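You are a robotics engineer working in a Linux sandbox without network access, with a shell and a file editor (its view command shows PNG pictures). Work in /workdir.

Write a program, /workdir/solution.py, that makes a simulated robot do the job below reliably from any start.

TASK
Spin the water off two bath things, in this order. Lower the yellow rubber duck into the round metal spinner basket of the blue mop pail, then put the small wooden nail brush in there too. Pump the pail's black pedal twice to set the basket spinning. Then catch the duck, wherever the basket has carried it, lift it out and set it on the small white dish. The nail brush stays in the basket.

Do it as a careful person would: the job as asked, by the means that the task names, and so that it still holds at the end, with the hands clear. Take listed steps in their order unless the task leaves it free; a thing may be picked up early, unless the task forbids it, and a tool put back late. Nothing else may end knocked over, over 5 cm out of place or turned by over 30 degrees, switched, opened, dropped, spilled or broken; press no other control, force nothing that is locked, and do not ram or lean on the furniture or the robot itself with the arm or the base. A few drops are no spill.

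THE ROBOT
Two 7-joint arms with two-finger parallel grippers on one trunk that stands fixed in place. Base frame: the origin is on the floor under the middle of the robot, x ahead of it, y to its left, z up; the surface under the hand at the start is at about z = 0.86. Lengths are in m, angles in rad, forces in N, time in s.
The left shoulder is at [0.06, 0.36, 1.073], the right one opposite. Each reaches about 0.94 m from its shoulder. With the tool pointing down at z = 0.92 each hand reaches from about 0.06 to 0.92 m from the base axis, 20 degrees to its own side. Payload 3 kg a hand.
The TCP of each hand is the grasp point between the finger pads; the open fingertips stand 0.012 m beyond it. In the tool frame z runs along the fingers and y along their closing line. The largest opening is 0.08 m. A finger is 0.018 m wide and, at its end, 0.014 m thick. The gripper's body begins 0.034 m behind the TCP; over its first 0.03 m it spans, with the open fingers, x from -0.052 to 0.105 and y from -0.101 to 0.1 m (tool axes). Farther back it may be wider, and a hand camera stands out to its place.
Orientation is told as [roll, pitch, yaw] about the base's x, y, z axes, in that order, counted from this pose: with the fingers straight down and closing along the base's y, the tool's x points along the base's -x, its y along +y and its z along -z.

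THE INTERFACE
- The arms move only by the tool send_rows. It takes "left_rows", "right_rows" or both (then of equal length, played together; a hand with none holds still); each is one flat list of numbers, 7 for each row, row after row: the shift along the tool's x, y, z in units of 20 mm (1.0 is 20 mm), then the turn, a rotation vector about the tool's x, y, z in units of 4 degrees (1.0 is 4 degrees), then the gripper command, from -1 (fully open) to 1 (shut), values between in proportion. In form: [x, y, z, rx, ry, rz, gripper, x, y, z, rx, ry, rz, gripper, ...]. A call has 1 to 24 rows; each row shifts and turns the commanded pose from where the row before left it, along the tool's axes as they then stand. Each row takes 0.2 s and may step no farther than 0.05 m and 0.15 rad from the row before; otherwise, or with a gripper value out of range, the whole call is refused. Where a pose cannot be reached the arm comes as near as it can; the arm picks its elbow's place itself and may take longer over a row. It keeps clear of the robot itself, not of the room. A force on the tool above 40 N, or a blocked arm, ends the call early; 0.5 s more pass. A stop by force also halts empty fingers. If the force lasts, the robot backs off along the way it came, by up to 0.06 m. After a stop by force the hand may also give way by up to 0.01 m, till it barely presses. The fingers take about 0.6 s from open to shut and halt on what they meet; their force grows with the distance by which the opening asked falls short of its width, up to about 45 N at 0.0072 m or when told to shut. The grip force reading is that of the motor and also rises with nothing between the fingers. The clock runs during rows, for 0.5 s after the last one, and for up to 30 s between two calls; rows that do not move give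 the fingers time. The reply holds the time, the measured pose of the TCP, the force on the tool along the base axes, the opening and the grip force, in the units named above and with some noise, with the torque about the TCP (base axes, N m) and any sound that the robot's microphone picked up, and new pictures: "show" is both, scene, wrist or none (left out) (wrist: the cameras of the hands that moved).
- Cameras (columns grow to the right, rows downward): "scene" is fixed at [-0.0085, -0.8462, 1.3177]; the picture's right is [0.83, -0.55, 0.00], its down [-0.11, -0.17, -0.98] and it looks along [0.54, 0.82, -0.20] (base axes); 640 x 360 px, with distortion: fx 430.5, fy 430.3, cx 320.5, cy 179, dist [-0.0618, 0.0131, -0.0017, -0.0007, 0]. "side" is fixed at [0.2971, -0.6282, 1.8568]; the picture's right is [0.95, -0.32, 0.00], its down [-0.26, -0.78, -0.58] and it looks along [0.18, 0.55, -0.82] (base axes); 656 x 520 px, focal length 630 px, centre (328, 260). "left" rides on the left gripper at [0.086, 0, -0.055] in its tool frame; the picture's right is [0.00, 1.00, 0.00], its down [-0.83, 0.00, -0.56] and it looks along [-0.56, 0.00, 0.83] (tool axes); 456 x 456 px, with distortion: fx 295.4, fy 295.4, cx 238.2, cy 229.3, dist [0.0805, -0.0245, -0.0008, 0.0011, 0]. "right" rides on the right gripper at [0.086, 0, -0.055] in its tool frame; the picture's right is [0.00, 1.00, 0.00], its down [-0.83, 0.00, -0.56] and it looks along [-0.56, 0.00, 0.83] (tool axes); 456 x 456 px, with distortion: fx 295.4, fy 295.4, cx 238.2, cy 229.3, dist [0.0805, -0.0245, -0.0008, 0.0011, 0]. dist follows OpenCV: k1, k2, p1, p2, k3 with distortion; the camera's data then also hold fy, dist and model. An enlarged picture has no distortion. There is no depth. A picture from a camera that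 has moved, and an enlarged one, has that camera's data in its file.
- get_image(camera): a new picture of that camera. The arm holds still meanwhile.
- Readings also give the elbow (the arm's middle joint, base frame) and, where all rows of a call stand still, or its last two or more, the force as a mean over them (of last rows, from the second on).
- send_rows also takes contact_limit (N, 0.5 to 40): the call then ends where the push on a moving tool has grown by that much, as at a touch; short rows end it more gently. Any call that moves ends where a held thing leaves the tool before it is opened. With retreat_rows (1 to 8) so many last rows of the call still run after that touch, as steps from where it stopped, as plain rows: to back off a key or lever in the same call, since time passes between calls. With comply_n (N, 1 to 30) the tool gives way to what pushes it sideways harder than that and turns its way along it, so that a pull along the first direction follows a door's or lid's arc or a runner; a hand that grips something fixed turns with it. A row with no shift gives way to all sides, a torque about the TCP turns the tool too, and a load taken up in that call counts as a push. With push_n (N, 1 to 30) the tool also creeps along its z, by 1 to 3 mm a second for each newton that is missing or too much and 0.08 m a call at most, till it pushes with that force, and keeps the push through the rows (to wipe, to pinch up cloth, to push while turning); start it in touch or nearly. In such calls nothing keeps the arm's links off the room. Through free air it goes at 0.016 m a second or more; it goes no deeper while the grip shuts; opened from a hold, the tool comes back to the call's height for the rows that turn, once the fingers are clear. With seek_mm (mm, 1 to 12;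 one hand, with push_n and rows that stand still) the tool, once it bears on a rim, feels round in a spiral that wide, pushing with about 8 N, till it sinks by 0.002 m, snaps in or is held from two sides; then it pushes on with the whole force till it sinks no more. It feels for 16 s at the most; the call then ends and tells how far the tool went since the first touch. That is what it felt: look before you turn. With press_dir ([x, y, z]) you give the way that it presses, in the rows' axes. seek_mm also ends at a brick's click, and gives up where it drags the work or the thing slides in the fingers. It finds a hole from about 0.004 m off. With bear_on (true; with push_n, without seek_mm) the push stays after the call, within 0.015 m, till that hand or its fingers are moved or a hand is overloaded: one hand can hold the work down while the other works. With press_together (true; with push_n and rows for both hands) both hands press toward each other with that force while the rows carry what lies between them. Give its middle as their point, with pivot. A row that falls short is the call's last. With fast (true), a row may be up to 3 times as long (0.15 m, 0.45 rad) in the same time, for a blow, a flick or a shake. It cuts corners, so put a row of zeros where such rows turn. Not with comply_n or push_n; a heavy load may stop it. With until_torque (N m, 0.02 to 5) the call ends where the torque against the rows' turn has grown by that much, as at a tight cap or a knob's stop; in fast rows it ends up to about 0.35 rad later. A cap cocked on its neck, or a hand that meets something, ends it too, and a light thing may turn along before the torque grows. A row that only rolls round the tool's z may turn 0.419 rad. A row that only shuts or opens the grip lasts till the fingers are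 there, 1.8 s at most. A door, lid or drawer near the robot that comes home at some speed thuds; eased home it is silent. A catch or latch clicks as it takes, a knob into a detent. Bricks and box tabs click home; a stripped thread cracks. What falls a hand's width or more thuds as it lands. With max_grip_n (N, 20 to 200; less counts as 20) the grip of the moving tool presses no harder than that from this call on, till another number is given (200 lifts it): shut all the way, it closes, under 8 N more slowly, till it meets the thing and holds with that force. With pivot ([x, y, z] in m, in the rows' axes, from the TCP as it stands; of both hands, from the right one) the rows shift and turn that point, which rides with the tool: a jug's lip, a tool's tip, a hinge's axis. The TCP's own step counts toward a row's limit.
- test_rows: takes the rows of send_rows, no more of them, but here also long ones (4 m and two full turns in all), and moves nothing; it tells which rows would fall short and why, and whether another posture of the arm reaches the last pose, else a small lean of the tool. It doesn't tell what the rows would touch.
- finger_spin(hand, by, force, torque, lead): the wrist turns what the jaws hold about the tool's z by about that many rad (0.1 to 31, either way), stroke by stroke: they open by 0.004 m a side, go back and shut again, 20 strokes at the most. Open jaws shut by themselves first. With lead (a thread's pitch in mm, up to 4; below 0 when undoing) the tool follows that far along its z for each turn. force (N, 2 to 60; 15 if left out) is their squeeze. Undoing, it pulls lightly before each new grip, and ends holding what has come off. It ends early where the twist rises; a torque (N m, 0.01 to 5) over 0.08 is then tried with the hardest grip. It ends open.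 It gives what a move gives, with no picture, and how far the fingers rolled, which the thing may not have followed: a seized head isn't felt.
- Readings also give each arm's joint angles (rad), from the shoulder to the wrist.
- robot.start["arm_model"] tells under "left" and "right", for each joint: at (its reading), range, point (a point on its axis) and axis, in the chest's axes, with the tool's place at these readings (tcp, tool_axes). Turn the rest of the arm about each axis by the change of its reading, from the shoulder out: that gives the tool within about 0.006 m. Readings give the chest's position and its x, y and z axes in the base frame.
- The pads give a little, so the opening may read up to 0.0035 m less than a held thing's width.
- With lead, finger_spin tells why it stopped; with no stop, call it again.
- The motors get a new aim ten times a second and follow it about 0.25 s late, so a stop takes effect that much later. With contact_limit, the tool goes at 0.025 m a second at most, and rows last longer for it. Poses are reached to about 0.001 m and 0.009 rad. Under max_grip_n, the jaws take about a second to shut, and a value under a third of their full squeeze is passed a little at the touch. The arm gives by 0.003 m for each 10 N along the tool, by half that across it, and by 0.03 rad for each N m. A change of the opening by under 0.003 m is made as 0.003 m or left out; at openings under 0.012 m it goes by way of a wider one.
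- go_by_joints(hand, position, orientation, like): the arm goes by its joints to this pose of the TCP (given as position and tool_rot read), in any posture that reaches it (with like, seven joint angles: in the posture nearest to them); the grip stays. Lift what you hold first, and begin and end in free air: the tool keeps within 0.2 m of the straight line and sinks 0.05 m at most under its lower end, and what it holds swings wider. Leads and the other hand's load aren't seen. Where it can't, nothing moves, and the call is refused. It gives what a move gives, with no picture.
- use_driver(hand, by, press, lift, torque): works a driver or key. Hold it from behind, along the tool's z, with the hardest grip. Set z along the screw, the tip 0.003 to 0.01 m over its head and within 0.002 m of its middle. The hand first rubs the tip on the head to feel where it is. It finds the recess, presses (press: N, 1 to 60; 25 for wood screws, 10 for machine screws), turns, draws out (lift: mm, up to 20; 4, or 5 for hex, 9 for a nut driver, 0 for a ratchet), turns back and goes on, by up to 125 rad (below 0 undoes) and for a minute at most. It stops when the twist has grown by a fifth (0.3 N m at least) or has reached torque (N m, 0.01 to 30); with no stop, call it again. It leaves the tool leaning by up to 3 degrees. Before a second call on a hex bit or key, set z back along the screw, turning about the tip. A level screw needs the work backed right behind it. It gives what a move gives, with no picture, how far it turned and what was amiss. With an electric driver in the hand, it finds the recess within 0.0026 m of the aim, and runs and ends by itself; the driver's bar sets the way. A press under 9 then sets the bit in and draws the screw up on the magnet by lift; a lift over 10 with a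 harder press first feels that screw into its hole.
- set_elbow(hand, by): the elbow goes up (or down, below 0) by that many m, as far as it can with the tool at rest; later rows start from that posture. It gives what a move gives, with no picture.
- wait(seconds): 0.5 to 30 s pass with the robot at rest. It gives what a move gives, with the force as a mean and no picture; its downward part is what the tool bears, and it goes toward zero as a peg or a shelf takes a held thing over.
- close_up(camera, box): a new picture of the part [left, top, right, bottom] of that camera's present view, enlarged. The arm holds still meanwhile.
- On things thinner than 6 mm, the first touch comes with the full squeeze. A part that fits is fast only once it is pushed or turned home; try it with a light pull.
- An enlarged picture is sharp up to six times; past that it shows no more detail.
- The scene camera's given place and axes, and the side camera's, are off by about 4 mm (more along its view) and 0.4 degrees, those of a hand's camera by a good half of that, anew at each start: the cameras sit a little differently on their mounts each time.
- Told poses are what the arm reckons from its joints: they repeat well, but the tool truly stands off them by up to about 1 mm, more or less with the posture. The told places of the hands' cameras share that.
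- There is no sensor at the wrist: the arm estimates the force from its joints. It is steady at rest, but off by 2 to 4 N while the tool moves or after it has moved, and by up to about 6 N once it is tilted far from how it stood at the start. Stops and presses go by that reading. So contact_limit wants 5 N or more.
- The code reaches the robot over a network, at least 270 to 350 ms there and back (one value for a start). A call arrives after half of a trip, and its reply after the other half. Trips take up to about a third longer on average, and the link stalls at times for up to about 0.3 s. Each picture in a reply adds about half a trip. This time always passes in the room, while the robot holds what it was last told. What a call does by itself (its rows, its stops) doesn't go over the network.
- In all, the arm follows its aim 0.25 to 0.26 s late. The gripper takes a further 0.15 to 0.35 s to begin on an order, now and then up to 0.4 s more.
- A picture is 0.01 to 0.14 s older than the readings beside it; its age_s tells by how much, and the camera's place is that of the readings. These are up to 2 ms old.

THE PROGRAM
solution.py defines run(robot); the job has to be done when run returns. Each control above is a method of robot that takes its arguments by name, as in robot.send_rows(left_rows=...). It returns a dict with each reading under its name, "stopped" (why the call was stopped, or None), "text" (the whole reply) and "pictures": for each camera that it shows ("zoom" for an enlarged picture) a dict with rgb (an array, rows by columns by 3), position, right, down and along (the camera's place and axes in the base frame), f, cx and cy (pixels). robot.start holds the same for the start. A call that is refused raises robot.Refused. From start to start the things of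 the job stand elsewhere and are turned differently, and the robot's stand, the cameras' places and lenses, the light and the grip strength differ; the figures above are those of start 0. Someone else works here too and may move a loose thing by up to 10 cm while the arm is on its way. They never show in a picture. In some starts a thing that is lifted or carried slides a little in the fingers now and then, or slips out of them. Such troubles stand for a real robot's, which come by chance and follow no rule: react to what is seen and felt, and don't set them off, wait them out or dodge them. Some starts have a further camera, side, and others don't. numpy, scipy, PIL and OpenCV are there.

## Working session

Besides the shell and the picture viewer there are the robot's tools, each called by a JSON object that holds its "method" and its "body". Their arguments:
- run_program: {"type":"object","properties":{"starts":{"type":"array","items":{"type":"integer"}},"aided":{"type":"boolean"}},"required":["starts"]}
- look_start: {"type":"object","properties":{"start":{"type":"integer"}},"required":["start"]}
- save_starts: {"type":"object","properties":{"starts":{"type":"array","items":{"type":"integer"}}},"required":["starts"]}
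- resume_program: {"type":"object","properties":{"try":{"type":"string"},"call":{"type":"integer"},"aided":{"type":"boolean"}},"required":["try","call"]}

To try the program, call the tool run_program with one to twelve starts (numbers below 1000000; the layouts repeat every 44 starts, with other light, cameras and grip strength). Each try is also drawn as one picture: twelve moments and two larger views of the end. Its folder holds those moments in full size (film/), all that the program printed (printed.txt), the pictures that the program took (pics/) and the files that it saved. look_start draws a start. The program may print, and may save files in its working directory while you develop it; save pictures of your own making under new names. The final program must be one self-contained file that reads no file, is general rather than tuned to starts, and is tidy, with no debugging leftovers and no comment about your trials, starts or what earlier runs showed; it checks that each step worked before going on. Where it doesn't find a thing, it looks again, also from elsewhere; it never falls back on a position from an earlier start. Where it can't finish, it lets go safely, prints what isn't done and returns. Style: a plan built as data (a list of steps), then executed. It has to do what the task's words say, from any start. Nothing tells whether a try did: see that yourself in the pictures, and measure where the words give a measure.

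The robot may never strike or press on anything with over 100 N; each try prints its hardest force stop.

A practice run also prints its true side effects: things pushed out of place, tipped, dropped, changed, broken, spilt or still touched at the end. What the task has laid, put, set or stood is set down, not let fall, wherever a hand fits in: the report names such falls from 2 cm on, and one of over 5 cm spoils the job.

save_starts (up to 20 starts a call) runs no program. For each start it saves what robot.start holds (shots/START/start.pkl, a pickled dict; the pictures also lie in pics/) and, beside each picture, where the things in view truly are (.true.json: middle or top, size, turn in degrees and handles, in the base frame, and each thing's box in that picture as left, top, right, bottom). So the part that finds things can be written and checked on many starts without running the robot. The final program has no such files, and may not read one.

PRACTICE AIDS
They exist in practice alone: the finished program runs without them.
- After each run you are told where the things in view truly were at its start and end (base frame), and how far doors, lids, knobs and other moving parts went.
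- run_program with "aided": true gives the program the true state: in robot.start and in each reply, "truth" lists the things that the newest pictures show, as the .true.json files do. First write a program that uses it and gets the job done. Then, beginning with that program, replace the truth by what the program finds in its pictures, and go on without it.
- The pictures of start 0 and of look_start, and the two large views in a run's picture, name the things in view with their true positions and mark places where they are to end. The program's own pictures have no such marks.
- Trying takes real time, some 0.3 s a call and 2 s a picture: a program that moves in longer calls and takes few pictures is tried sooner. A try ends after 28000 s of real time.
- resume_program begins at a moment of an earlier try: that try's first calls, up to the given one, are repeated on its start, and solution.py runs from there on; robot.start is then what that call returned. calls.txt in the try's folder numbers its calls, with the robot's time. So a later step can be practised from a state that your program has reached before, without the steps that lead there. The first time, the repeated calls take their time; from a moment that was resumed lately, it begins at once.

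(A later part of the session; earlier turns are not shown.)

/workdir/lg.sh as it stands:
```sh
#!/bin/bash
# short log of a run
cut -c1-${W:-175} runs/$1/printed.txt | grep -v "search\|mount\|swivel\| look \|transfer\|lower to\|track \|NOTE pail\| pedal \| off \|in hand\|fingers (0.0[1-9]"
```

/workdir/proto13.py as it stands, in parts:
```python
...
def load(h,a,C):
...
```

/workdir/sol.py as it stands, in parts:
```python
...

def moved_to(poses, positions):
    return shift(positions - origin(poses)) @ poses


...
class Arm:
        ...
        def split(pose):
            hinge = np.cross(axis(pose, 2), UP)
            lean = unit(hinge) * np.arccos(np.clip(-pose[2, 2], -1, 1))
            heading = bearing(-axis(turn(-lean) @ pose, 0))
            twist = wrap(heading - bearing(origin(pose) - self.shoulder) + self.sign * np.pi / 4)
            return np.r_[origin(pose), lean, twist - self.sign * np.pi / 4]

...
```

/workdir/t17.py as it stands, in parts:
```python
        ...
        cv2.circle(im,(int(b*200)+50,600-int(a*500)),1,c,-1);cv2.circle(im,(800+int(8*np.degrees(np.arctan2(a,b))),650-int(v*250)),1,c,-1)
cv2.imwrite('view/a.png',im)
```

{"method": "run_program", "body": {"starts": [3,23,18,29], "aided": true}}

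```text
start 3: the program ran to its end; ended at 206 s after 48 calls; force stops 0; side effects: rubber duck on the floor; picture: runs/025_start3/film.png
truly, at the start (base frame, m): rubber duck middle [0.73, 0.174, 0.898], turned -90.0 degrees; mop spinner basket top [0.73, -0.15, 0.978], turned 1.0 degrees; nail brush middle [0.634, 0.257, 0.877], turned 47.0 degrees; mop pail pedal middle [0.73, -0.367, 0.956], turned to -0.0 degrees (shut 0.0, open 42.0); tablet dish middle [0.731, 0.41, 0.867], turned -71.0 degrees; mop spinner basket middle [0.73, -0.15, 1.001], turned to 1.3 degrees (shut 0.0, open 360.0)
truly, at the end (base frame, m): rubber duck middle [0.382, 0.116, 0.038], turned -131.0 degrees; mop spinner basket top [0.73, -0.15, 0.978], turned 1.0 degrees; nail brush middle [0.634, 0.257, 0.877], turned 47.0 degrees; mop pail pedal middle [0.73, -0.367, 0.956], turned to -0.0 degrees (shut 0.0, open 42.0); tablet dish middle [0.731, 0.41, 0.867], turned -71.0 degrees
truly, parts that move: mop pail pedal turns from 0 (shut) to 42 (open) degrees: -0 at the start, -0 to -0 on the way, -0 at the end; mop spinner basket turns from 0 (shut) to 360 (open) degrees: 1.3 at the start, 1.3 to 1.3 on the way, 1.3 at the end; toothbrush button slides from 0 (shut) to 4 (open) mm: -0 at the start, -0 to -0 on the way, -0 at the end; steriliser start button slides from 0 (shut) to 4 (open) mm: -0 at the start, -0 to -0 on the way, -0 at the end; nail polish drawer slides from 0 (shut) to 370 (open) mm: 0 at the start, 0 to 0 on the way, 0 at the end; brush washer switch slides from 0 (shut) to 14 (open) mm: 0 at the start, 0 to 0 on the way, 0 at the end; ultrasonic start button slides from 0 (shut) to 4 (open) mm: -0 at the start, -0 to -0 on the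 way, -0 at the end; monday lid turns from 0 (shut) to 110 (open) degrees: -0 at the start, -0 to -0 on the way, -0 at the end
03 span 0.66 tw -1.1 op 0.080
 147.6 #34 NOTE pail (0.730 -0.151 0.860) yaw 0 up 1.00 ERR 0.0 -0.7 score 0.83 edge -1 0.161
 147.6 #34  search 0.03 duck (0.726 -0.146 0.978) yaw -105 up 1.00 ERR 344.1 -261.6 977.5 yaw 26 tilt 0 2 views 0.4s
 147.6 #34  look [0.71 0.1  0.88] right c0.8 (0.695 0.090 1.190) head -150 lean 0.27 span 0.70 tw 2.3 op 0.080
 156.1 #36   mount [-0.5  2.3 -2. ] [ 1.6  2.  -1.6] 6 899 0.0s
 156.1 #36  search 0.00 none 1 views 0.0s
 156.1 #36  look [ 0.73 -0.15  0.98] right c0.4 (0.730 -0.149 1.190) head 90 lean 0.12 span 0.70 tw 0.5 op 0.080
 160.9 #37  search 0.83 pail (0.729 -0.151 0.859) yaw 0 up 1.00 ERR -0.9 -0.7 1 views 0.0s
 160.9 #37  look [ 0.73 -0.15  0.98] right c0.3 (0.727 -0.151 1.190) head 180 lean 0.12 span 0.67 tw 2.1 op 0.080
 165.1 #38 NOTE pail (0.729 -0.151 0.860) yaw 0 up 1.00 ERR -1.2 -1.0 score 0.90 edge -1 0.160
 165.1 #38  search 0.00 none 2 views 0.0s
 165.1 #38  look [0.72 0.35 0.88] right c1.2 (0.600 0.147 1.190) head 60 lean 0.41 span 0.64 tw -0.5 op 0.080
 170.9 #39   mount [-0.7  2.3 -1.7] [ 2.   2.4 -1.3] 9 1718 0.0s
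 170.9 #39  search 0.00 none 1 views 0.0s
 170.9 #39  look [ 0.7  -0.4   0.88] right c0.0 (0.680 -0.406 1.190) head 15 lean 0.12 span 0.65 tw -0.4 op 0.080
 175.4 #40   mount [-0.7  2.2 -1.9] [ 1.5  2.7 -1.6] 11 3162 0.0s
 175.4 #40  search 0.16 duck (0.556 -0.243 0.894) yaw -90 up -0.00 ERR 136.0 -358.5 856.0 yaw 41 tilt 0 1 views 0.2s
 175.4 #40  look [ 0.53 -0.24  0.88] right c0.0 (0.504 -0.255 1.190) head 30 lean 0.12 span 0.52 tw -0.5 op 0.080
 178.5 #41   mount [-0.5  2.3 -2.5] [ 1.1  2.  -1.6] 13 3455 0.0s
 178.5 #41  look [ 0.53 -0.24  0.88] right c0.3 (0.538 -0.264 1.190) head 120 lean 0.12 span 0.51 tw 1.1 op 0.080
 182.8 #42   mount [-0.5  2.3 -2.5] [ 1.1  2.1 -1.6] 15 3594 0.0s
 182.8 #42  look [0.72 0.55 0.88] left c1.4 (0.697 0.544 1.190) head 15 lean 0.12 span 0.69 tw 0.8 op 0.080
 195.2 #45   mount [-0.   3.1  0.2] [-4.5  1.9 -3. ] 24 8123 0.1s
 195.2 #45  search 0.00 none 1 views 0.0s
 195.2 #45  look [ 0.7  -0.6   0.88] right c1.4 (0.677 -0.593 1.190) head -15 lean 0.12 span 0.68 tw -0.7 op 0.080
 202.3 #47   mount [-0.4  2.1 -3. ] [ 0.6  1.9 -2.3] 18 4362 0.0s
 202.3 #47  search 0.00 none 1 views 0.0s
stopped: the duck was not found
not done: lower the duck into the basket
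not done: put the brush into the basket
not done: pump the pedal twice and let the basket spin
not done: set the duck on the dish
not done: leave the brush in the basket
 206.0 #48 END cpu 18 spin 1.3

start 23: the program ran to its end; ended at 822 s after 231 calls; force stops 0; side effects: none; picture: runs/025_start23/film.png
truly, at the start (base frame, m): rubber duck middle [0.883, 0.268, 0.898], turned -53.0 degrees; mop spinner basket top [0.78, -0.05, 0.978], turned 1.0 degrees; nail brush middle [0.712, 0.179, 0.877], turned 159.0 degrees; mop pail pedal middle [0.78, -0.267, 0.956], turned to -0.0 degrees (shut 0.0, open 42.0); tablet dish middle [0.708, 0.364, 0.867], turned 107.0 degrees; mop spinner basket middle [0.78, -0.05, 1.001], turned to 1.3 degrees (shut 0.0, open 360.0); spin mop pail middle [0.78, -0.06, 0.98], turned 0.0 degrees
truly, at the end (base frame, m): rubber duck middle [0.768, -0.018, 1.016], turned -67.0 degrees; mop spinner basket top [0.78, -0.05, 0.978], turned 0.0 degrees; nail brush middle [0.74, 0.682, 0.877], turned -135.0 degrees; mop pail pedal middle [0.78, -0.267, 0.956], turned to -0.0 degrees (shut 0.0, open 42.0); tablet dish middle [0.708, 0.364, 0.867], turned 107.0 degrees; foot file middle [0.33, -1.004, 1.088], turned 180.0 degrees
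truly, parts that move: mop pail pedal turns from 0 (shut) to 42 (open) degrees: -0 at the start, -0 to -0 on the way, -0 at the end; mop spinner basket turns from 0 (shut) to 360 (open) degrees: 1.3 at the start, -0.2 to 1.8 on the way, -0.2 at the end; toothbrush button slides from 0 (shut) to 4 (open) mm: -0 at the start, -0 to -0 on the way, -0 at the end; steriliser start button slides from 0 (shut) to 4 (open) mm: -0 at the start, -0 to -0 on the way, -0 at the end; charger contact bridge turns from 0 (shut) to 115 (open) degrees: 115 at the start, 115 to 115 on the way, 115 at the end; nail polish drawer slides from 0 (shut) to 370 (open) mm: 0 at the start, 0 to 0 on the way, 0 at the end; toothbrush drawer slides from 0 (shut) to 370 (open) mm: -0 at the start, -0 to -0 on the way, -0 at the end; ultrasonic start button slides from 0 (shut) to 4 (open) mm: -0 at the start, -0 to -0 on the way, -0 at the end
6 edge 0 0.140
 774.4 #216   transfer ('brush', 'pail')  13.3 left c0.9 (0.720 0.665 0.894) head -151 lean 0.45 span 0.56 tw -2.3 op 0.064 > left c12.3 (0.776 -0.080 1.043) head 135 lean 0.45 span 0.68 tw -2.6 op 0.054
 774.4 #216   transfer ('brush', 'pail') True 3.1 left c0.1 (0.737 0.683 0.894) head 44 lean 0.00 span 0.66 tw 1.1 op 0.058 > left c3.1 (0.740 0.680 0.892) head 45 lean 0.00 span 0.66 tw 1.1 op 0.054
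 774.4 #216   transfer ('brush', 'pail')  7.9 left c1.0 (0.717 0.657 0.892) head 30 lean 0.00 span 0.63 tw 0.9 op 0.064 > left c6.9 (0.798 -0.089 1.043) head 150 lean 0.45 span 0.70 tw -2.3 op 0.054
 774.4 #216 MOVE ('brush', 'pail') left c0.1 (0.737 0.683 0.894) head 44 lean 0.00 span 0.66 tw 1.1 op 0.058 aside True held [ 0.    -0.     0.016] 3.3s
 783.3 #218   TEXT left hand out of reach, approached as far as the arm can: row 1
 793.6 #219  lower to 0.070 left 0.0001
 793.6 #219  track 0.55 brush (0.738 0.683 0.878) yaw -136 up 0.00 ERR 2.7 -2.1 1.0 yaw -1 tilt 77
 797.7 #220  lower to 0.000 left -0.0002
 797.7 #220  track 0.50 brush (0.738 0.683 0.878) yaw -136 up 0.00 ERR 2.6 -2.4 1.0 yaw -1 tilt 77
 801.4 #221  fingers (0.0,) 0.0346 21.4
 803.5 #222  in hand 0.45 brush (0.738 0.683 0.902) yaw -136 up 0.00 ERR 1.7 -1.1 0.8 yaw -1 tilt 79 held [0.0002 0.0001 0.0163]
 803.5 #222  setting left c3.0 (0.740 0.680 0.893) head 45 lean 0.00 span 0.66 tw 1.1 op 0.051 aside True thing [-0.04   0.733  0.016]
 803.5 #222  haul 2:d0.10,r0.73,z0.94 0.0s
 805.2 #223  in hand 0.42 brush (0.738 0.678 0.924) yaw -135 up 0.01 ERR 0.4 -2.7 4.2 yaw -0 tilt 79 held [0.0019 0.0003 0.0132]
 805.2 #223  setting left c3.2 (0.742 0.681 0.891) head 45 lean 0.00 span 0.67 tw 1.1 op 0.051 aside True thing [-0.04   0.733  0.018]
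 805.2 #223  haul 2:d0.10,r0.73,z0.94 0.0s
 808.1 #225   TEXT left hand out of reach, approached as far as the arm can: row 1
 810.2 #226  lower to 0.020 left -0.0002
 812.3 #227   STOP stopped in row 2 (left hand): the force on the tool changed by as much as was asked; the commanded pose now li
 812.3 #227   off left [ 0.  -0.1  4.7] 0.004 span 0.666 tw 1.13 [-0.286, 0.857, -0.225, 1.246, 0.192, 1.054, 0.253] [-0.1, -0.1, 1.3]
 812.3 #227  lower to -0.001 left 0.0047
 814.6 #228  fingers (0.0506,) 0.0504 0.1
stopped: too many attempts went wrong
not done: put the brush into the basket
not done: pump the pedal twice and let the basket spin
not done: set the duck on the dish
not done: leave the brush in the basket
 822.1 #231 END cpu 87 spin -0.2

start 18: the program ran to its end; ended at 328 s after 95 calls; force stops 0; side effects: none; picture: runs/025_start18/film.png
truly, at the start (base frame, m): rubber duck middle [0.721, -0.418, 0.898], turned -73.0 degrees; mop spinner basket top [0.446, -0.587, 0.978], turned -44.0 degrees; nail brush middle [0.598, -0.372, 0.877], turned 160.0 degrees; mop pail pedal middle [0.292, -0.74, 0.956], turned to -0.0 degrees (shut 0.0, open 42.0); tablet dish middle [0.771, -0.216, 0.867], turned 43.0 degrees; mop spinner basket middle [0.446, -0.587, 1.001], turned to 1.3 degrees (shut 0.0, open 360.0); spin mop pail middle [0.439, -0.594, 0.98], turned -45.0 degrees
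truly, at the end (base frame, m): rubber duck middle [0.773, -0.219, 0.902], turned 150.0 degrees; mop spinner basket top [0.446, -0.587, 0.978], turned 68.0 degrees; nail brush middle [0.44, -0.518, 0.996], turned -171.0 degrees; mop pail pedal middle [0.293, -0.741, 0.956], turned to -0.0 degrees (shut 0.0, open 42.0); tablet dish middle [0.771, -0.216, 0.867], turned 43.0 degrees; mop spinner basket middle [0.446, -0.587, 1.001], turned to 3712.8 degrees (shut 0.0, open 360.0); spin mop pail middle [0.439, -0.594, 0.98], turned -45.0 degrees
truly, parts that move: mop pail pedal turns from 0 (shut) to 42 (open) degrees: -0 at the start, -0 to 39.1 on the way, -0 at the end; mop spinner basket turns from 0 (shut) to 360 (open) degrees: 1.3 at the start, -6.9 to 3712.8 on the way, 3712.8 at the end; brush washer switch slides from 0 (shut) to 14 (open) mm: 0 at the start, 0 to 0 on the way, 0 at the end; toothbrush button slides from 0 (shut) to 4 (open) mm: -0 at the start, -0 to -0 on the way, -0 at the end; charger contact bridge turns from 0 (shut) to 115 (open) degrees: 115 at the start, 115 to 115 on the way, 115 at the end; steriliser start button slides from 0 (shut) to 4 (open) mm: -0 at the start, -0 to -0 on the way, -0 at the end; nail polish drawer slides from 0 (shut) to 370 (open) mm: 0 at the start, 0 to 0 on the way, 0 at the end; battery drawer slides from 0 (shut) to 370 (open) mm: 0 at the start, 0 to 0 on the way, 0 at the end
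1.00 ERR -0.4 -1.3 -0.5 yaw -1 tilt 0
 282.5 #80  fingers (0.0,) 0.042 18.6
 284.8 #81  in hand 0.44 duck (0.441 -0.644 0.998) yaw 83 up 1.00 ERR 0.4 -4.3 -5.6 yaw -2 tilt 1 held [-0.0189  0.      0.0626]
 284.8 #81  setting right c0.2 (0.758 -0.202 0.927) head -45 lean 0.00 span 0.63 tw -1.8 op 0.058 aside False thing [-0.001  0.001  0.005]
 284.8 #81  haul 21:d0.17,r0.28,z0.97 6:d0.11,r0.50,z0.97 0.0s
 292.5 #83  in hand 0.70 duck (0.767 -0.211 0.913) yaw 135 up 0.99 ERR 1.5 -0.3 -1.6 yaw 0 tilt 5 held [-0.0109  0.0001  0.0592]
 292.5 #83  track 0.79 dish (0.772 -0.218 0.860) yaw 2 up 1.00 ERR 1.2 -2.2
 292.5 #83  setting right c0.4 (0.756 -0.207 0.921) head -30 lean 0.15 span 0.60 tw -1.6 op 0.058 aside False thing [ 0.001 -0.001  0.004]
 292.5 #83  haul 4:d0.11,r0.49,z0.97 0.0s
 295.7 #85   TEXT right hand out of reach, approached as far as the arm can: row 1
 297.8 #86  lower to 0.020 left 0.0008
 297.8 #86  track 0.80 dish (0.773 -0.217 0.860) yaw 1 up 1.00 ERR 1.5 -1.3
 299.9 #87  lower to -0.001 left 0.0000
 302.2 #88  fingers (0.058,) 0.058 0.0
 306.1 #90  look [ 0.77 -0.22  0.88] right c0.3 (0.707 -0.180 1.190) head -30 lean 0.03 span 0.66 tw -1.6 op 0.080
 307.8 #91   mount [ 0.9  1.2 -1.5] [-1.3  2.3 -0.5] 36 10930 0.1s
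 307.8 #91  search 0.59 duck (0.774 -0.219 0.864) yaw 150 up 1.00 ERR 0.8 0.4 -0.5 yaw -0 tilt 0 1 views 0.2s
 307.8 #91  look [ 0.77 -0.22  0.88] right c0.5 (0.737 -0.283 1.190) head 60 lean 0.03 span 0.67 tw 0.1 op 0.080
 313.1 #92   mount [ 0.9  1.2 -1.5] [-1.3  2.3 -0.5] 40 11878 0.1s
 313.1 #92 NOTE duck (0.774 -0.218 0.864) yaw 150 up 1.00 ERR 0.8 0.6 -0.5 yaw 0 tilt 0 score 0.56 edge -45 0.151
 313.1 #92  track 0.42 dish (0.775 -0.217 0.860) yaw 1 up 1.00 ERR 4.5 -1.1
done: set the duck on the dish
 313.1 #92  look [ 0.45 -0.59  0.98] right c0.1 (0.448 -0.586 1.190) head 30 lean 0.12 span 0.50 tw 0.3 op 0.080
 317.6 #93  search 0.79 pail (0.446 -0.588 0.861) yaw -0 up 1.00 ERR 0.2 -0.5 1 views 0.0s
 317.6 #93  look [ 0.45 -0.59  0.98] right c0.2 (0.445 -0.586 1.190) head 120 lean 0.12 span 0.46 tw 1.9 op 0.080
 322.0 #94 NOTE pail (0.445 -0.587 0.861) yaw -0 up 1.00 ERR -0.7 -0.3 score 0.87 edge -45 0.150
 322.0 #94  search 0.24 brush (0.440 -0.519 0.995) yaw 9 up 1.00 ERR 0.1 -0.8 -1.0 yaw 0 tilt 90 2 views 0.2s
 322.0 #94 NOTE brush (0.441 -0.519 0.995) yaw 7 up 1.00 ERR 0.9 -0.7 -1.0 yaw -2 tilt 90 score 0.24 edge -45 0.150
done: leave the brush in the basket
done: take the hands away
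 328.3 #95 END cpu 30 spin 3712.8

start 29: the program ran to its end; ended at 524 s after 135 calls; force stops 0; side effects: none; picture: runs/025_start29/film.png
truly, at the start (base frame, m): rubber duck middle [0.443, 0.528, 0.898], turned -3.0 degrees; mop spinner basket top [0.622, 0.41, 0.978], turned 46.0 degrees; nail brush middle [0.213, 0.716, 0.877], turned 21.0 degrees; mop pail pedal middle [0.776, 0.257, 0.956], turned to -0.0 degrees (shut 0.0, open 42.0); tablet dish middle [0.12, 0.839, 0.867], turned 18.0 degrees; mop spinner basket middle [0.622, 0.41, 1.001], turned to 1.3 degrees (shut 0.0, open 360.0)
truly, at the end (base frame, m): rubber duck middle [0.569, 0.396, 1.016], turned 23.0 degrees; mop spinner basket top [0.622, 0.41, 0.978], turned 81.0 degrees; nail brush middle [0.643, 0.37, 0.995], turned -68.0 degrees; mop pail pedal middle [0.776, 0.257, 0.956], turned to -0.0 degrees (shut 0.0, open 42.0); tablet dish middle [0.12, 0.839, 0.867], turned 18.0 degrees; electric toothbrush middle [0.499, 0.81, 0.966], turned -45.0 degrees; wax disc middle [0.212, -0.75, 0.866], turned -45.0 degrees; electric toothbrush middle [0.548, 0.76, 0.966], turned -45.0 degrees; mop spinner basket middle [0.622, 0.41, 1.001], turned to 35.8 degrees (shut 0.0, open 360.0); wax disc middle [0.166, -0.795, 0.866], turned -45.0 degrees
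truly, parts that move: mop pail pedal turns from 0 (shut) to 42 (open) degrees: -0 at the start, -0 to -0 on the way, -0 at the end; mop spinner basket turns from 0 (shut) to 360 (open) degrees: 1.3 at the start, 1.3 to 35.8 on the way, 35.8 at the end; brush washer switch slides from 0 (shut) to 14 (open) mm: 0 at the start, 0 to 0 on the way, 0 at the end; polish mixer cup turns from 0 (shut) to 360 (open) degrees: -0 at the start, -0 to -0 on the way, -0 at the end; toothbrush button slides from 0 (shut) to 4 (open) mm: -0 at the start, -0 to -0 on the way, -0 at the end; steriliser start button slides from 0 (shut) to 4 (open) mm: -0 at the start, -0 to -0 on the way, -0 at the end; nail polish drawer slides from 0 (shut) to 370 (open) mm: 0 at the start, 0 to 0 on the way, 0 at the end; brush washer disc turns from 0 (shut) to 360 (open) degrees: -0 at the start, -0 to -0 on the way, -0 at the end
.8 #126  look [0.78 0.26 0.96] left c0.3 (0.783 0.268 1.190) head -135 lean 0.12 span 0.70 tw -1.5 op 0.080
 487.4 #127   mount [-1.6  2.3  0.6] [-0.5  6.2 -2.4] 156 116258 1.0s
 487.4 #127  look [0.78 0.26 0.96] left c0.6 (0.740 0.254 1.190) head 15 lean 0.03 span 0.68 tw 1.2 op 0.080
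 495.7 #129   swivel 47 left [0.855, 0.716, -1.185, 1.127, 0.656, 1.646, 0.115] [1.4, -0.2, 0.9]
 495.7 #129   mount [-1.6  2.3  0.7] [-0.5  6.2 -2.4] 162 122412 1.0s
 495.7 #129  pedal 0.40 pedal (0.623 0.409 0.860) yaw -44 up 1.00 ERR yaw 0.6
 495.7 #129  search 0.91 pail (0.623 0.409 0.860) yaw 0 up 1.00 ERR 0.9 -0.6 2 views 0.1s
 495.7 #129 NOTE pail (0.623 0.409 0.860) yaw 0 up 1.00 ERR 0.9 -0.6 score 0.56 edge 45 0.171
 495.7 #129 NOTE pedal (0.623 0.409 0.860) yaw -44 up 1.00 ERR yaw 0.6 score 0.40 edge 45 0.171
pump the pedal twice and let the basket spin: no safe way to the pedal was found; trying again
 495.7 #129  look [0.62 0.41 0.98] left c0.1 (0.625 0.410 1.190) head 30 lean 0.12 span 0.60 tw 1.2 op 0.080
 500.3 #130  search 0.90 pail (0.623 0.410 0.860) yaw -0 up 1.00 ERR 1.2 -0.1 1 views 0.1s
 500.3 #130  look [0.62 0.41 0.98] left c0.2 (0.624 0.408 1.190) head -60 lean 0.12 span 0.59 tw -0.4 op 0.080
 504.7 #131 NOTE pail (0.623 0.409 0.861) yaw 0 up 1.00 ERR 0.9 -0.6 score 0.91 edge 45 0.171
 504.7 #131  pedal 0.42 pedal (0.622 0.411 0.860) yaw -43 up 1.00 ERR yaw 2.2
 504.7 #131  look [0.78 0.26 0.96] left c0.3 (0.783 0.268 1.190) head -135 lean 0.12 span 0.70 tw -1.5 op 0.080
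 509.2 #132   mount [-1.6  2.3  0.7] [-0.4  6.2 -2.4] 168 127744 1.0s
 509.2 #132  look [0.78 0.26 0.96] left c0.6 (0.740 0.254 1.190) head 15 lean 0.03 span 0.68 tw 1.2 op 0.080
 517.6 #134   swivel 46 left [0.864, 0.712, -1.185, 1.14, 0.646, 1.634, 0.12] [1.0, -0.5, 1.3]
 517.6 #134   mount [-1.6  2.3  0.7] [-0.5  6.2 -2.4] 174 133626 1.2s
 517.6 #134  pedal 0.41 pedal (0.623 0.409 0.860) yaw -44 up 1.00 ERR yaw 0.7
 517.6 #134  search 0.91 pail (0.623 0.409 0.860) yaw 0 up 1.00 ERR 0.9 -0.6 2 views 0.1s
 517.6 #134 NOTE pail (0.623 0.409 0.860) yaw 0 up 1.00 ERR 0.9 -0.6 score 0.57 edge 45 0.171
 517.6 #134 NOTE pedal (0.623 0.409 0.860) yaw -44 up 1.00 ERR yaw 0.7 score 0.41 edge 45 0.171
pump the pedal twice and let the basket spin: no safe way to the pedal was found; trying again
stopped: too many attempts went wrong
not done: pump the pedal twice and let the basket spin
not done: set the duck on the dish
not done: leave the brush in the basket
 524.3 #135 END cpu 86 spin 35.8
```

```bash
cd /workdir && ./lg.sh 025_start3 | sed -n 4,14p; grep -n "haul\|off " runs/025_start3/printed.txt | cut -c1-200 | head; echo; W=200 ./lg.sh 025_start23 | grep -v "TEXT.*out of reach\| haul" | head -70
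```

```text
  60.4 #14 NOTE duck (0.731 0.173 0.860) yaw -92 up 1.00 ERR 0.5 -1.4 -0.5 yaw -2 tilt 0 score 0.56 edge -1 0.158
  60.4 #14 MOVE ('duck', 'pail') left c0.3 (0.730 0.157 0.917) head 88 lean 0.15 span 0.61 tw 2.6 op 0.071 aside False held [-0.024 -0.     0.054] 2.0s
  69.7 #16   TEXT left hand out of reach, approached as far as the arm can: row 1
  86.5 #19  fingers (0.0,) 0.042 18.0
  88.8 #20  setting left c2.8 (0.697 -0.133 1.043) head 150 lean 0.30 span 0.68 tw -2.2 op 0.058 aside False thing [-0.037  0.021  0.121]
  88.8 #20  haul 42:d0.17,r0.26,z0.97 16:d0.14,r0.02,z1.19 0.0s
 102.5 #23   STOP stopped in row 12 (left hand): the held thing left the tool; the commanded pose is now the measured one
 102.5 #23   TEXT heard: thud, thud
lower the duck into the basket: stopped in row 12 (left hand): the held thing left the tool; the commanded pose is now the measured one; trying again
 105.3 #24   TEXT heard: thud
stopped: the duck was not found
20:  37.9 #9   off right [ 2.4 -1.3  1.4] 0.007 span 0.471 tw -0.79 [-0.195, -0.667, -0.398, 2.169, -0.244, 1.604, 0.262] [0.1, -0.9, 0.1]
48:  88.8 #20  haul 42:d0.17,r0.26,z0.97 16:d0.14,r0.02,z1.19 0.0s
52: 102.5 #23   off left [ 16.6 140.2   0.3] 0.164 span 0.704 tw -2.22 [-0.183, 0.654, 1.042, 1.243, -0.691, 1.199, -2.716] [-0.2, -1.2, 0.2]

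  44.4 #11 NOTE dish (0.709 0.360 0.860) yaw -0 up 1.00 ERR 1.3 -3.7 score 0.75 edge 0 0.148
  52.9 #13 NOTE brush (0.713 0.177 0.877) yaw -21 up 1.00 ERR 1.3 -1.9 -0.0 yaw -0 tilt 0 score 0.70 edge 0 0.138
done: find the things
  64.0 #15 NOTE duck (0.884 0.265 0.860) yaw -55 up 1.00 ERR 1.3 -3.0 -0.5 yaw -2 tilt 0 score 0.58 edge 0 0.138
  64.0 #15 MOVE ('duck', 'pail') left c1.0 (0.892 0.249 0.917) head 170 lean 0.30 span 0.69 tw -2.4 op 0.077 aside False held [-0.027 -0.014  0.052] 3.3s
  87.5 #19   STOP stopped in row 7 (left hand): the force on the tool changed by as much as was asked; the commanded pose now li
lower the duck into the basket: the hand met something on its way down; trying again
  99.8 #22 NOTE duck (0.884 0.264 0.860) yaw -55 up 1.00 ERR 1.3 -3.7 -0.5 yaw -2 tilt 0 score 0.59 edge 0 0.138
  99.8 #22 MOVE ('duck', 'pail') left c0.6 (0.891 0.249 0.917) head -10 lean 0.45 span 0.67 tw 0.7 op 0.077 aside True held [0.034 0.014 0.047] 0.9s
 123.2 #27  fingers (0.0,) 0.0464 16.8
 125.5 #28  setting left c3.6 (0.782 0.579 0.917) head 15 lean 0.45 span 0.59 tw 0.7 op 0.062 aside True thing [-0.008  0.643  0.   ]
 128.9 #29  setting left c3.6 (0.785 0.581 0.917) head 15 lean 0.30 span 0.61 tw 0.7 op 0.062 aside True thing [-0.011  0.642  0.001]
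 150.2 #38 NOTE duck (0.759 0.588 0.860) yaw -31 up 1.00 ERR 0.9 -2.1 -0.5 yaw -1 tilt 0 score 0.59 edge 0 0.138
 150.2 #38 MOVE ('duck', 'pail') left c0.4 (0.773 0.577 0.917) head -166 lean 0.15 span 0.63 tw -2.4 op 0.077 aside False held [-0.019 -0.014  0.055] 2.1s
 174.6 #43  fingers (0.0,) 0.0464 16.7
 176.7 #44  setting left c5.1 (0.754 -0.026 1.036) head 150 lean 0.15 span 0.69 tw -2.4 op 0.062 aside False thing [-0.023  0.042  0.125]
 184.7 #46  setting left c6.2 (0.754 -0.026 1.036) head 150 lean 0.15 span 0.69 tw -2.4 op 0.058 aside False thing [-0.014  0.037  0.126]
 196.6 #50   STOP stopped in row 1 (left hand): the force on the tool changed by as much as was asked; the commanded pose now li
 211.0 #56 NOTE duck (0.767 -0.021 0.978) yaw -62 up 1.00 ERR -1.2 -3.1 -0.5 yaw 5 tilt 0 score 0.25 edge 0 0.140
done: lower the duck into the basket
 220.3 #58 NOTE brush (0.714 0.177 0.877) yaw -21 up 1.00 ERR 1.5 -2.3 0.0 yaw -0 tilt 0 score 0.70 edge 0 0.140
 220.3 #58 MOVE ('brush', 'pail') left c0.0 (0.690 0.186 0.893) head -21 lean 0.00 span 0.57 tw 0.7 op 0.058 aside True held [-0.025  0.     0.016] 2.6s
 246.5 #63  fingers (0.0,) 0.0353 22.0
 248.7 #64  setting left c3.1 (0.723 0.694 0.893) head 45 lean 0.00 span 0.66 tw 1.1 op 0.051 aside True thing [-0.04   0.763  0.018]
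 252.9 #65  setting left c3.1 (0.721 0.692 0.896) head 45 lean 0.00 span 0.65 tw 1.1 op 0.051 aside True thing [-0.04   0.763  0.017]
 259.9 #69   STOP stopped in row 2 (left hand): the force on the tool changed by as much as was asked; the commanded pose now li
 275.7 #75 NOTE brush (0.705 0.741 0.878) yaw 48 up -0.00 ERR -7.4 6.7 1.0 yaw -2 tilt 77 score 0.66 edge 0 0.140
 275.7 #75 MOVE ('brush', 'pail') left c0.1 (0.705 0.741 0.894) head 48 lean 0.00 span 0.66 tw 1.1 op 0.058 aside True held [0.    0.    0.016] 2.3s
 301.4 #80   STOP stopped in row 4 (left hand): the force on the tool changed by as much as was asked; the commanded pose now li
 305.5 #81  fingers (0.0,) 0.0198 25.7
put the brush into the basket: the fingers didn't close well on the brush; trying again
 320.6 #85 NOTE brush (0.708 0.739 0.878) yaw -133 up 0.00 ERR 0.2 -0.0 1.0 yaw -1 tilt 77 score 0.47 edge 0 0.140
 320.6 #85 MOVE ('brush', 'pail') left c0.1 (0.708 0.739 0.894) head 47 lean 0.00 span 0.66 tw 1.1 op 0.058 aside True held [ 0.    -0.     0.016] 2.5s
 346.6 #90  fingers (0.0,) 0.0346 21.6
 348.7 #91  setting left c3.0 (0.739 0.679 0.894) head 45 lean 0.00 span 0.66 tw 1.1 op 0.051 aside True thing [-0.04   0.733  0.017]
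 350.6 #92  setting left c3.1 (0.738 0.678 0.898) head 45 lean 0.00 span 0.66 tw 1.1 op 0.051 aside True thing [-0.04   0.733  0.019]
 357.6 #96   STOP stopped in row 2 (left hand): the force on the tool changed by as much as was asked; the commanded pose now li
 374.2 #102 NOTE brush (0.741 0.677 0.877) yaw 44 up 1.00 ERR -1.5 2.8 -5.0 yaw -1 tilt 52 score 0.71 edge 0 0.140
 374.2 #102 MOVE ('brush', 'pail') left c0.1 (0.741 0.677 0.893) head 44 lean 0.00 span 0.66 tw 1.1 op 0.058 aside True held [ 0.    -0.     0.016] 2.8s
 404.7 #108  fingers (0.0,) 0.0346 25.4
 406.8 #109  setting left c3.2 (0.743 0.683 0.891) head 45 lean 0.00 span 0.67 tw 1.1 op 0.051 aside True thing [-0.04   0.733  0.017]
 408.5 #110  setting left c3.2 (0.741 0.681 0.896) head 45 lean 0.00 span 0.67 tw 1.1 op 0.051 aside True thing [-0.04   0.733  0.019]
 431.1 #119 NOTE brush (0.730 0.692 0.878) yaw 45 up -0.00 ERR -7.9 8.1 -0.0 yaw 0 tilt 90 score 0.48 edge 0 0.140
 431.1 #119 MOVE ('brush', 'pail') left c0.1 (0.730 0.692 0.894) head 45 lean 0.00 span 0.66 tw 1.1 op 0.058 aside True held [ 0.    -0.     0.016] 3.0s
 457.3 #124  fingers (0.0,) 0.0335 22.5
 459.6 #125  setting left c3.0 (0.740 0.680 0.892) head 45 lean 0.00 span 0.66 tw 1.1 op 0.050 aside True thing [-0.04   0.733  0.016]
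 461.3 #126  setting left c3.0 (0.740 0.680 0.892) head 45 lean 0.00 span 0.66 tw 1.1 op 0.050 aside True thing [-0.04   0.733  0.016]
 484.3 #136 NOTE brush (0.741 0.679 0.878) yaw -136 up -0.00 ERR 1.1 -1.5 -0.0 yaw -1 tilt 90 score 0.66 edge 0 0.140
 484.3 #136 MOVE ('brush', 'pail') left c0.1 (0.741 0.679 0.894) head 44 lean 0.00 span 0.66 tw 1.1 op 0.058 aside True held [ 0.    -0.     0.016] 2.8s
 514.1 #142  fingers (0.0,) 0.0335 21.7
 516.0 #143   STOP stopped in row 5 (left hand): the held thing left the tool; the commanded pose is now the measured one
put the brush into the basket: stopped in row 5 (left hand): the held thing left the tool; the commanded pose is now the measured one; trying again
 531.3 #147 NOTE brush (0.735 0.685 0.878) yaw 44 up -0.00 ERR -6.8 7.6 1.0 yaw -0 tilt 77 score 0.51 edge 0 0.140
 531.3 #147 MOVE ('brush', 'pail') left c0.1 (0.735 0.685 0.894) head 44 lean 0.00 span 0.66 tw 1.1 op 0.058 aside True held [ 0.    -0.     0.016] 3.0s
 559.1 #152   STOP stopped in row 4 (left hand): the force on the tool changed by as much as was asked; the commanded pose now li
 563.5 #153  fingers (0.0,) 0.0202 21.7
put the brush into the basket: the fingers didn't close well on the brush; trying again
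 574.3 #157 NOTE brush (0.740 0.679 0.878) yaw -137 up 0.00 ERR 2.2 -2.5 1.0 yaw -1 tilt 77 score 0.61 edge 0 0.140
 574.3 #157 MOVE ('brush', 'pail') left c0.1 (0.740 0.679 0.894) head 43 lean 0.00 span 0.66 tw 1.1 op 0.058 aside True held [0.    0.    0.016] 2.8s
 600.3 #162  fingers (0.0,) 0.0349 22.0
 602.4 #163  setting left c3.0 (0.739 0.679 0.892) head 45 lean 0.00 span 0.66 tw 1.1 op 0.051 aside True thing [-0.04   0.733  0.016]
 604.1 #164  setting left c3.1 (0.738 0.678 0.896) head 45 lean 0.00 span 0.66 tw 1.1 op 0.051 aside True thing [-0.04   0.733  0.018]
 626.7 #173 NOTE brush (0.738 0.679 0.878) yaw -136 up 0.00 ERR 1.4 -1.1 1.0 yaw -1 tilt 77 score 0.56 edge 0 0.140
 626.7 #173 MOVE ('brush', 'pail') left c0.1 (0.738 0.679 0.894) head 44 lean 0.00 span 0.66 tw 1.1 op 0.058 aside True held [0.    0.    0.016] 2.7s
 656.9 #179  fingers (0.0,) 0.0346 21.8
 658.9 #180  setting left c3.0 (0.740 0.680 0.892) head 45 lean 0.00 span 0.66 tw 1.1 op 0.051 aside True thing [-0.04   0.733  0.016]
 660.6 #181  setting left c3.1 (0.739 0.679 0.896) head 45 lean 0.00 span 0.66 tw 1.1 op 0.051 aside True thing [-0.04   0.733  0.018]
 679.3 #190 NOTE brush (0.739 0.677 0.878) yaw -136 up 0.00 ERR 2.1 -2.7 1.0 yaw -1 tilt 77 score 0.56 edge 0 0.140
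 679.3 #190 MOVE ('brush', 'pail') left c0.1 (0.739 0.677 0.894) head 44 lean 0.00 span 0.66 tw 1.1 op 0.058 aside True held [0.    0.    0.016] 3.0s
 705.4 #195  fingers (0.0,) 0.0346 26.2
```

```bash
cd /workdir && W=200 ./lg.sh 025_start29 | grep -v "TEXT.*out of reach\|NOTE pedal" | head -42
```

```text
  32.8 #8 NOTE dish (0.121 0.838 0.860) yaw -0 up 1.00 ERR 0.6 -0.8 score 0.90 edge 44 0.171
  41.2 #10 NOTE brush (0.213 0.717 0.877) yaw -158 up 1.00 ERR 0.2 0.8 -0.0 yaw 1 tilt 0 score 0.55 edge 45 0.171
done: find the things
  53.8 #12 NOTE duck (0.444 0.527 0.860) yaw -1 up 1.00 ERR 0.6 -1.2 -0.5 yaw 2 tilt 0 score 0.59 edge 45 0.171
  53.8 #12 MOVE ('duck', 'pail') left c0.7 (0.461 0.529 0.917) head -46 lean 0.15 span 0.34 tw -0.5 op 0.077 aside True held [ 0.019 -0.014  0.055] 2.0s
  78.4 #17  fingers (0.0,) 0.0462 17.7
  80.4 #18  setting left c0.3 (0.425 0.657 0.919) head -30 lean 0.15 span 0.38 tw -0.5 op 0.062 aside True thing [-0.212  0.241  0.   ]
  80.4 #18  haul 5:d0.21,r0.32,z0.96 0.0s
  82.7 #19  setting left c0.3 (0.425 0.656 0.919) head -30 lean 0.15 span 0.38 tw -0.5 op 0.062 aside True thing [-0.213  0.241  0.   ]
  82.7 #19  haul 2:d0.21,r0.32,z0.96 0.0s
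 102.5 #28 NOTE duck (0.408 0.650 0.860) yaw 16 up 1.00 ERR 1.5 -0.1 -0.5 yaw 2 tilt 0 score 0.61 edge 45 0.171
 102.5 #28 MOVE ('duck', 'pail') left c0.1 (0.424 0.654 0.917) head -149 lean 0.00 span 0.38 tw -2.5 op 0.071 aside False held [-0.016 -0.004  0.057] 0.3s
 124.9 #33  fingers (0.0,) 0.0419 18.7
 127.2 #34  setting left c0.7 (0.597 0.420 1.041) head 180 lean 0.00 span 0.49 tw -2.5 op 0.058 aside False thing [-0.046  0.015  0.119]
 127.2 #34  haul 3:d0.21,r0.26,z0.97 16:d0.16,r0.02,z1.19 0.0s
 133.1 #36  setting left c1.1 (0.597 0.420 1.041) head 180 lean 0.00 span 0.48 tw -2.5 op 0.058 aside False thing [-0.044  0.015  0.119]
 133.1 #36  haul 4:d0.16,r0.02,z1.19 0.0s
 156.2 #45 NOTE duck (0.580 0.425 0.978) yaw -16 up 1.00 ERR 0.1 -1.1 -0.5 yaw 1 tilt 0 score 0.57 edge 45 0.170
done: lower the duck into the basket
 166.0 #47 NOTE brush (0.213 0.717 0.877) yaw 22 up 1.00 ERR 0.0 0.9 -0.0 yaw 1 tilt 0 score 0.63 edge 45 0.170
 166.0 #47 MOVE ('brush', 'pail') left c1.3 (0.236 0.726 0.893) head 52 lean 0.30 span 0.38 tw 0.6 op 0.074 aside False held [0.019 0.005 0.023] 2.0s
 195.1 #53  fingers (0.0,) 0.0363 22.9
 197.1 #54  setting left c3.6 (0.650 0.390 1.037) head -75 lean 0.00 span 0.53 tw -0.6 op 0.052 aside False thing [0.025 0.009 0.15 ]
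 197.1 #54  haul 11:d0.21,r0.26,z0.94 18:d0.17,r0.02,z1.19 0.0s
 202.0 #55   STOP stopped in row 19 (left hand): the held thing left the tool; the commanded pose is now the measured one
put the brush into the basket: stopped in row 19 (left hand): the held thing left the tool; the commanded pose is now the measured one; trying again
 213.3 #59 NOTE brush (0.363 0.605 0.877) yaw 152 up -1.00 ERR 0.9 1.4 -0.0 yaw -0 tilt 180 score 0.57 edge 45 0.170
 213.3 #59 MOVE ('brush', 'pail') left c1.3 (0.385 0.594 0.893) head 2 lean 0.15 span 0.34 tw 0.2 op 0.074 aside False held [0.022 0.005 0.019] 2.1s
 240.6 #64  fingers (0.0,) 0.0274 23.1
 242.6 #65  setting left c3.1 (0.646 0.363 1.039) head -75 lean 0.30 span 0.51 tw -0.6 op 0.043 aside False thing [ 0.025 -0.031  0.154]
 242.6 #65  haul 8:d0.19,r0.24,z0.94 18:d0.16,r0.03,z1.19 0.0s
 250.0 #67  setting left c3.0 (0.646 0.363 1.039) head -75 lean 0.30 span 0.51 tw -0.6 op 0.043 aside False thing [ 0.025 -0.031  0.154]
 250.0 #67  haul 4:d0.16,r0.03,z1.19 0.0s
 261.6 #71   STOP stopped in row 2 (left hand): the force on the tool changed by as much as was asked; the commanded pose now li
 273.7 #76 NOTE brush (0.644 0.369 0.995) yaw 109 up -1.00 ERR 1.4 -1.4 -0.0 yaw -3 tilt 180 score 0.38 edge 45 0.170
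done: put the brush into the basket
 273.7 #76 NOTE duck (0.570 0.395 0.978) yaw 25 up 1.00 ERR 1.2 -1.1 -0.5 yaw 2 tilt 0 score 0.46 edge 45 0.170
 273.7 #76 NOTE brush (0.644 0.369 0.995) yaw 109 up -1.00 ERR 1.5 -1.4 -0.0 yaw -3 tilt 180 score 0.36 edge 45 0.170
stopped: too many attempts went wrong
not done: set the duck on the dish
not done: leave the brush in the basket
 524.3 #135 END cpu 86 spin 35.8
```

```bash
cd /workdir && sed -n '/#17 /,/#20 /p;/#64 /,/#72 /p' runs/025_start23/printed.txt | cut -c1-200; cat > pics.py <<'E'
"""pics.py run x y z r : sheet of the pictures taken near a camera position, or pics.py run n1 n2..."""
import sys,json,glob,cv2,numpy as np
r='runs/'+sys.argv[1]+'/pics/'
fs=sorted(glob.glob(r+'*.png'))
if len(sys.argv)==2:
    print(' '.join('%s%s(%.2f %.2f %.2f)'%(f[-12:].split('/')[-1].lstrip('s/')[:3] if 0 else f.split('/')[-1][:3],f.split('/')[-1][4],*json.load(open(f[:-4]+'.json'))['position']) for f in fs));sys.exit()
ims=[]
for n in sys.argv[2:]:
    f=glob.glob(r+'%03d_*.png'%int(n))[0];im=cv2.resize(cv2.imread(f),(456,456));cv2.putText(im,str(n),(5,25),0,0.9,(0,0,255),2);ims.append(im)
while len(ims)%3:ims.append(ims[0]*0)
cv2.imwrite('view/a.png',np.vstack([np.hstack(ims[i:i+3]) for i in range(0,len(ims),3)]))
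E
python3 pics.py 025_start23 | cut -c1-1400
```

```text
 248.7 #64  in hand 0.45 brush (0.710 0.180 0.902) yaw -21 up 1.00 ERR 0.0 -1.3 0.7 yaw -0 tilt 0 held [-0.0234 -0.0002  0.0158]
 248.7 #64  setting left c3.1 (0.723 0.694 0.893) head 45 lean 0.00 span 0.66 tw 1.1 op 0.051 aside True thing [-0.04   0.763  0.018]
 248.7 #64  haul 14:d0.08,r0.75,z0.94 0.0s
 252.9 #65  in hand 0.44 brush (0.741 0.711 0.919) yaw 45 up 1.00 ERR 2.5 0.3 -2.8 yaw 0 tilt 0 held [-0.0263 -0.0004  0.0188]
 252.9 #65  setting left c3.1 (0.721 0.692 0.896) head 45 lean 0.00 span 0.65 tw 1.1 op 0.051 aside True thing [-0.04   0.763  0.017]
 252.9 #65  haul 2:d0.08,r0.75,z0.94 0.0s
 255.8 #67   TEXT left hand out of reach, approached as far as the arm can: row 1
 257.8 #68  lower to 0.020 left 0.0003
 259.9 #69   STOP stopped in row 2 (left hand): the force on the tool changed by as much as was asked; the commanded pose now li
 259.9 #69   off left [0.2 0.1 5.6] 0.002 span 0.652 tw 1.11 [-0.257, 0.806, -0.29, 1.335, 0.243, 1.031, 0.199] [0.5, -0.7, 1.4]
 259.9 #69  lower to -0.001 left 0.0056
 262.2 #70  fingers (0.0513,) 0.0515 0.1
 266.3 #72  look [0.74 0.71 0.88] left c0.3 (0.688 0.657 1.190) head 45 lean 0.03 span 0.68 tw 1.1 op 0.080
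000l(0.42 0.22 1.36) 000r(0.51 -0.15 1.34) 000s(0.90 -0.08 1.99) 000s(0.95 0.64 1.78) 002l(0.61 -0.01 1.22) 004l(0.66 0.07 1.22) 005l(0.56 -0.14 1.21) 011r(0.84 -0.32 1.26) 012r(0.62 0.03 1.20) 017l(0.61 0.39 1.25) 019l(0.62 0.23 1.25) 020l(0.76 0.27 1.25) 022l(0.72 0.43 1.22) 024l(0.68 0.15 1.22) 029l(0.96 0.24 1.07) 032l(0.72 0.56 1.21) 034l(0.68 0.14 1.22) 039l(0.79 0.27 1.00) 041l(0.79 0.27 0.93) 044l(0.79 0.27 0.95) 045l(0.69 0.55 0.97) 049l(0.69 0.56 0.96) 055l(0.62 0.55 1.24) 056l(0.78 0.63 1.26) 060l(0.85 0.60 1.05) 062l(0.85 0.60 0.98) 064l(0.85 0.60 1.01) 067l(0.81 -0.07 1.27) 071l(0.82 -0.07 1.12) 078l(0.66 0.07 1.23) 079l(0.63 0.03 1.23) 081l(0.61 0.20 1.25) 082l(0.74 0.28 1.25) 086l(0.61 0.22 1.02) 087l(0.61 0.22 0.95) 090l(0.61 0.22 0.97) 091l(0.66 0.63 0.99) 095l(0.66 0.63 0.97) 100l(0.63 0.60 1.24) 103l(0.73 0.78 1.26) 107l(0.65 0.68 1.02) 109l(0.65 0.68 0.95) 113l(0.56 0.82 1.24) 115l(0.70 0.59 1.24) 118l(0.65 0.68 1.02) 120l(0.65 0.68 0.95) 122l(0.65 0.68 0.97) 123l(0.68 0.62 0.99) 126l(0.68 0.62 0.97) 132l(0.63 0.57 1.24) 134l(0.78 0.71 1.26) 139l(0.68 0.62 1.02) 140l(0.68 0.62 0.95) 143l(0.68 0.62 0.97) 144l(0.68 0.62 0.99) 147l(0.68 0.62 0.97) 152l(0.60 0.76 1.24) 153l(0.69 0.54 1.24) 157l(0.67 0.63 1.02) 158l(0.67 0.63 0.95) 161l(0.67 0.63 0.97) 162l(0.68 0.62 0.99) 165l(0.68 0.62 0.96) 170l(0.63 0.57 1.24) 173l(0.75 0.73 1.26) 177l(0.68 0.62 1.02) 178l(0.
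```

```bash
cd /workdir && sed -n '/#15 /,/#21 /p' runs/025_start23/printed.txt | cut -c1-200; python3 pics.py 025_start23 22 24 29 95 100 103
```

```text
  64.0 #15   mount [0.9 0.5 1.5] [-1.6 -0.6  1.7] 13 2810 0.0s
  64.0 #15 NOTE duck (0.884 0.265 0.860) yaw -55 up 1.00 ERR 1.3 -3.0 -0.5 yaw -2 tilt 0 score 0.58 edge 0 0.138
  64.0 #15   transfer ('duck', 'pail')  5.9 left c1.0 (0.892 0.249 0.917) head 170 lean 0.30 span 0.69 tw -2.4 op 0.077 > left c4.9 (0.762 -0.030 1.036) head 150 lean 0.15 span 0.70 tw -2.4 op 0.054
  64.0 #15   transfer ('duck', 'pail') True 3.4 None > None
  64.0 #15 MOVE ('duck', 'pail') left c1.0 (0.892 0.249 0.917) head 170 lean 0.30 span 0.69 tw -2.4 op 0.077 aside False held [-0.027 -0.014  0.052] 3.3s
  78.2 #18   TEXT left hand out of reach, approached as far as the arm can: row 1
  87.5 #19   STOP stopped in row 7 (left hand): the force on the tool changed by as much as was asked; the commanded pose now li
  87.5 #19   off left [0.7 0.2 7.3] 0.019 span 0.701 tw -2.41 [-0.086, 0.956, 0.394, 0.942, -0.363, 0.977, -3.061] [1.2, 0.2, -0.3]
  87.5 #19   swivel -21 left [-0.086, 0.956, 0.394, 0.942, -0.363, 0.977, -3.061] [1.2, 0.2, -0.3]
lower the duck into the basket: the hand met something on its way down; trying again
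  89.7 #20  look [0.88 0.27 0.88] left c2.0 (0.767 0.469 1.190) head -60 lean 0.41 span 0.67 tw -0.4 op 0.080
  94.6 #21   mount [0.8 0.4 1.2] [-1.8 -0.1  1.4] 18 3883 0.0s
```

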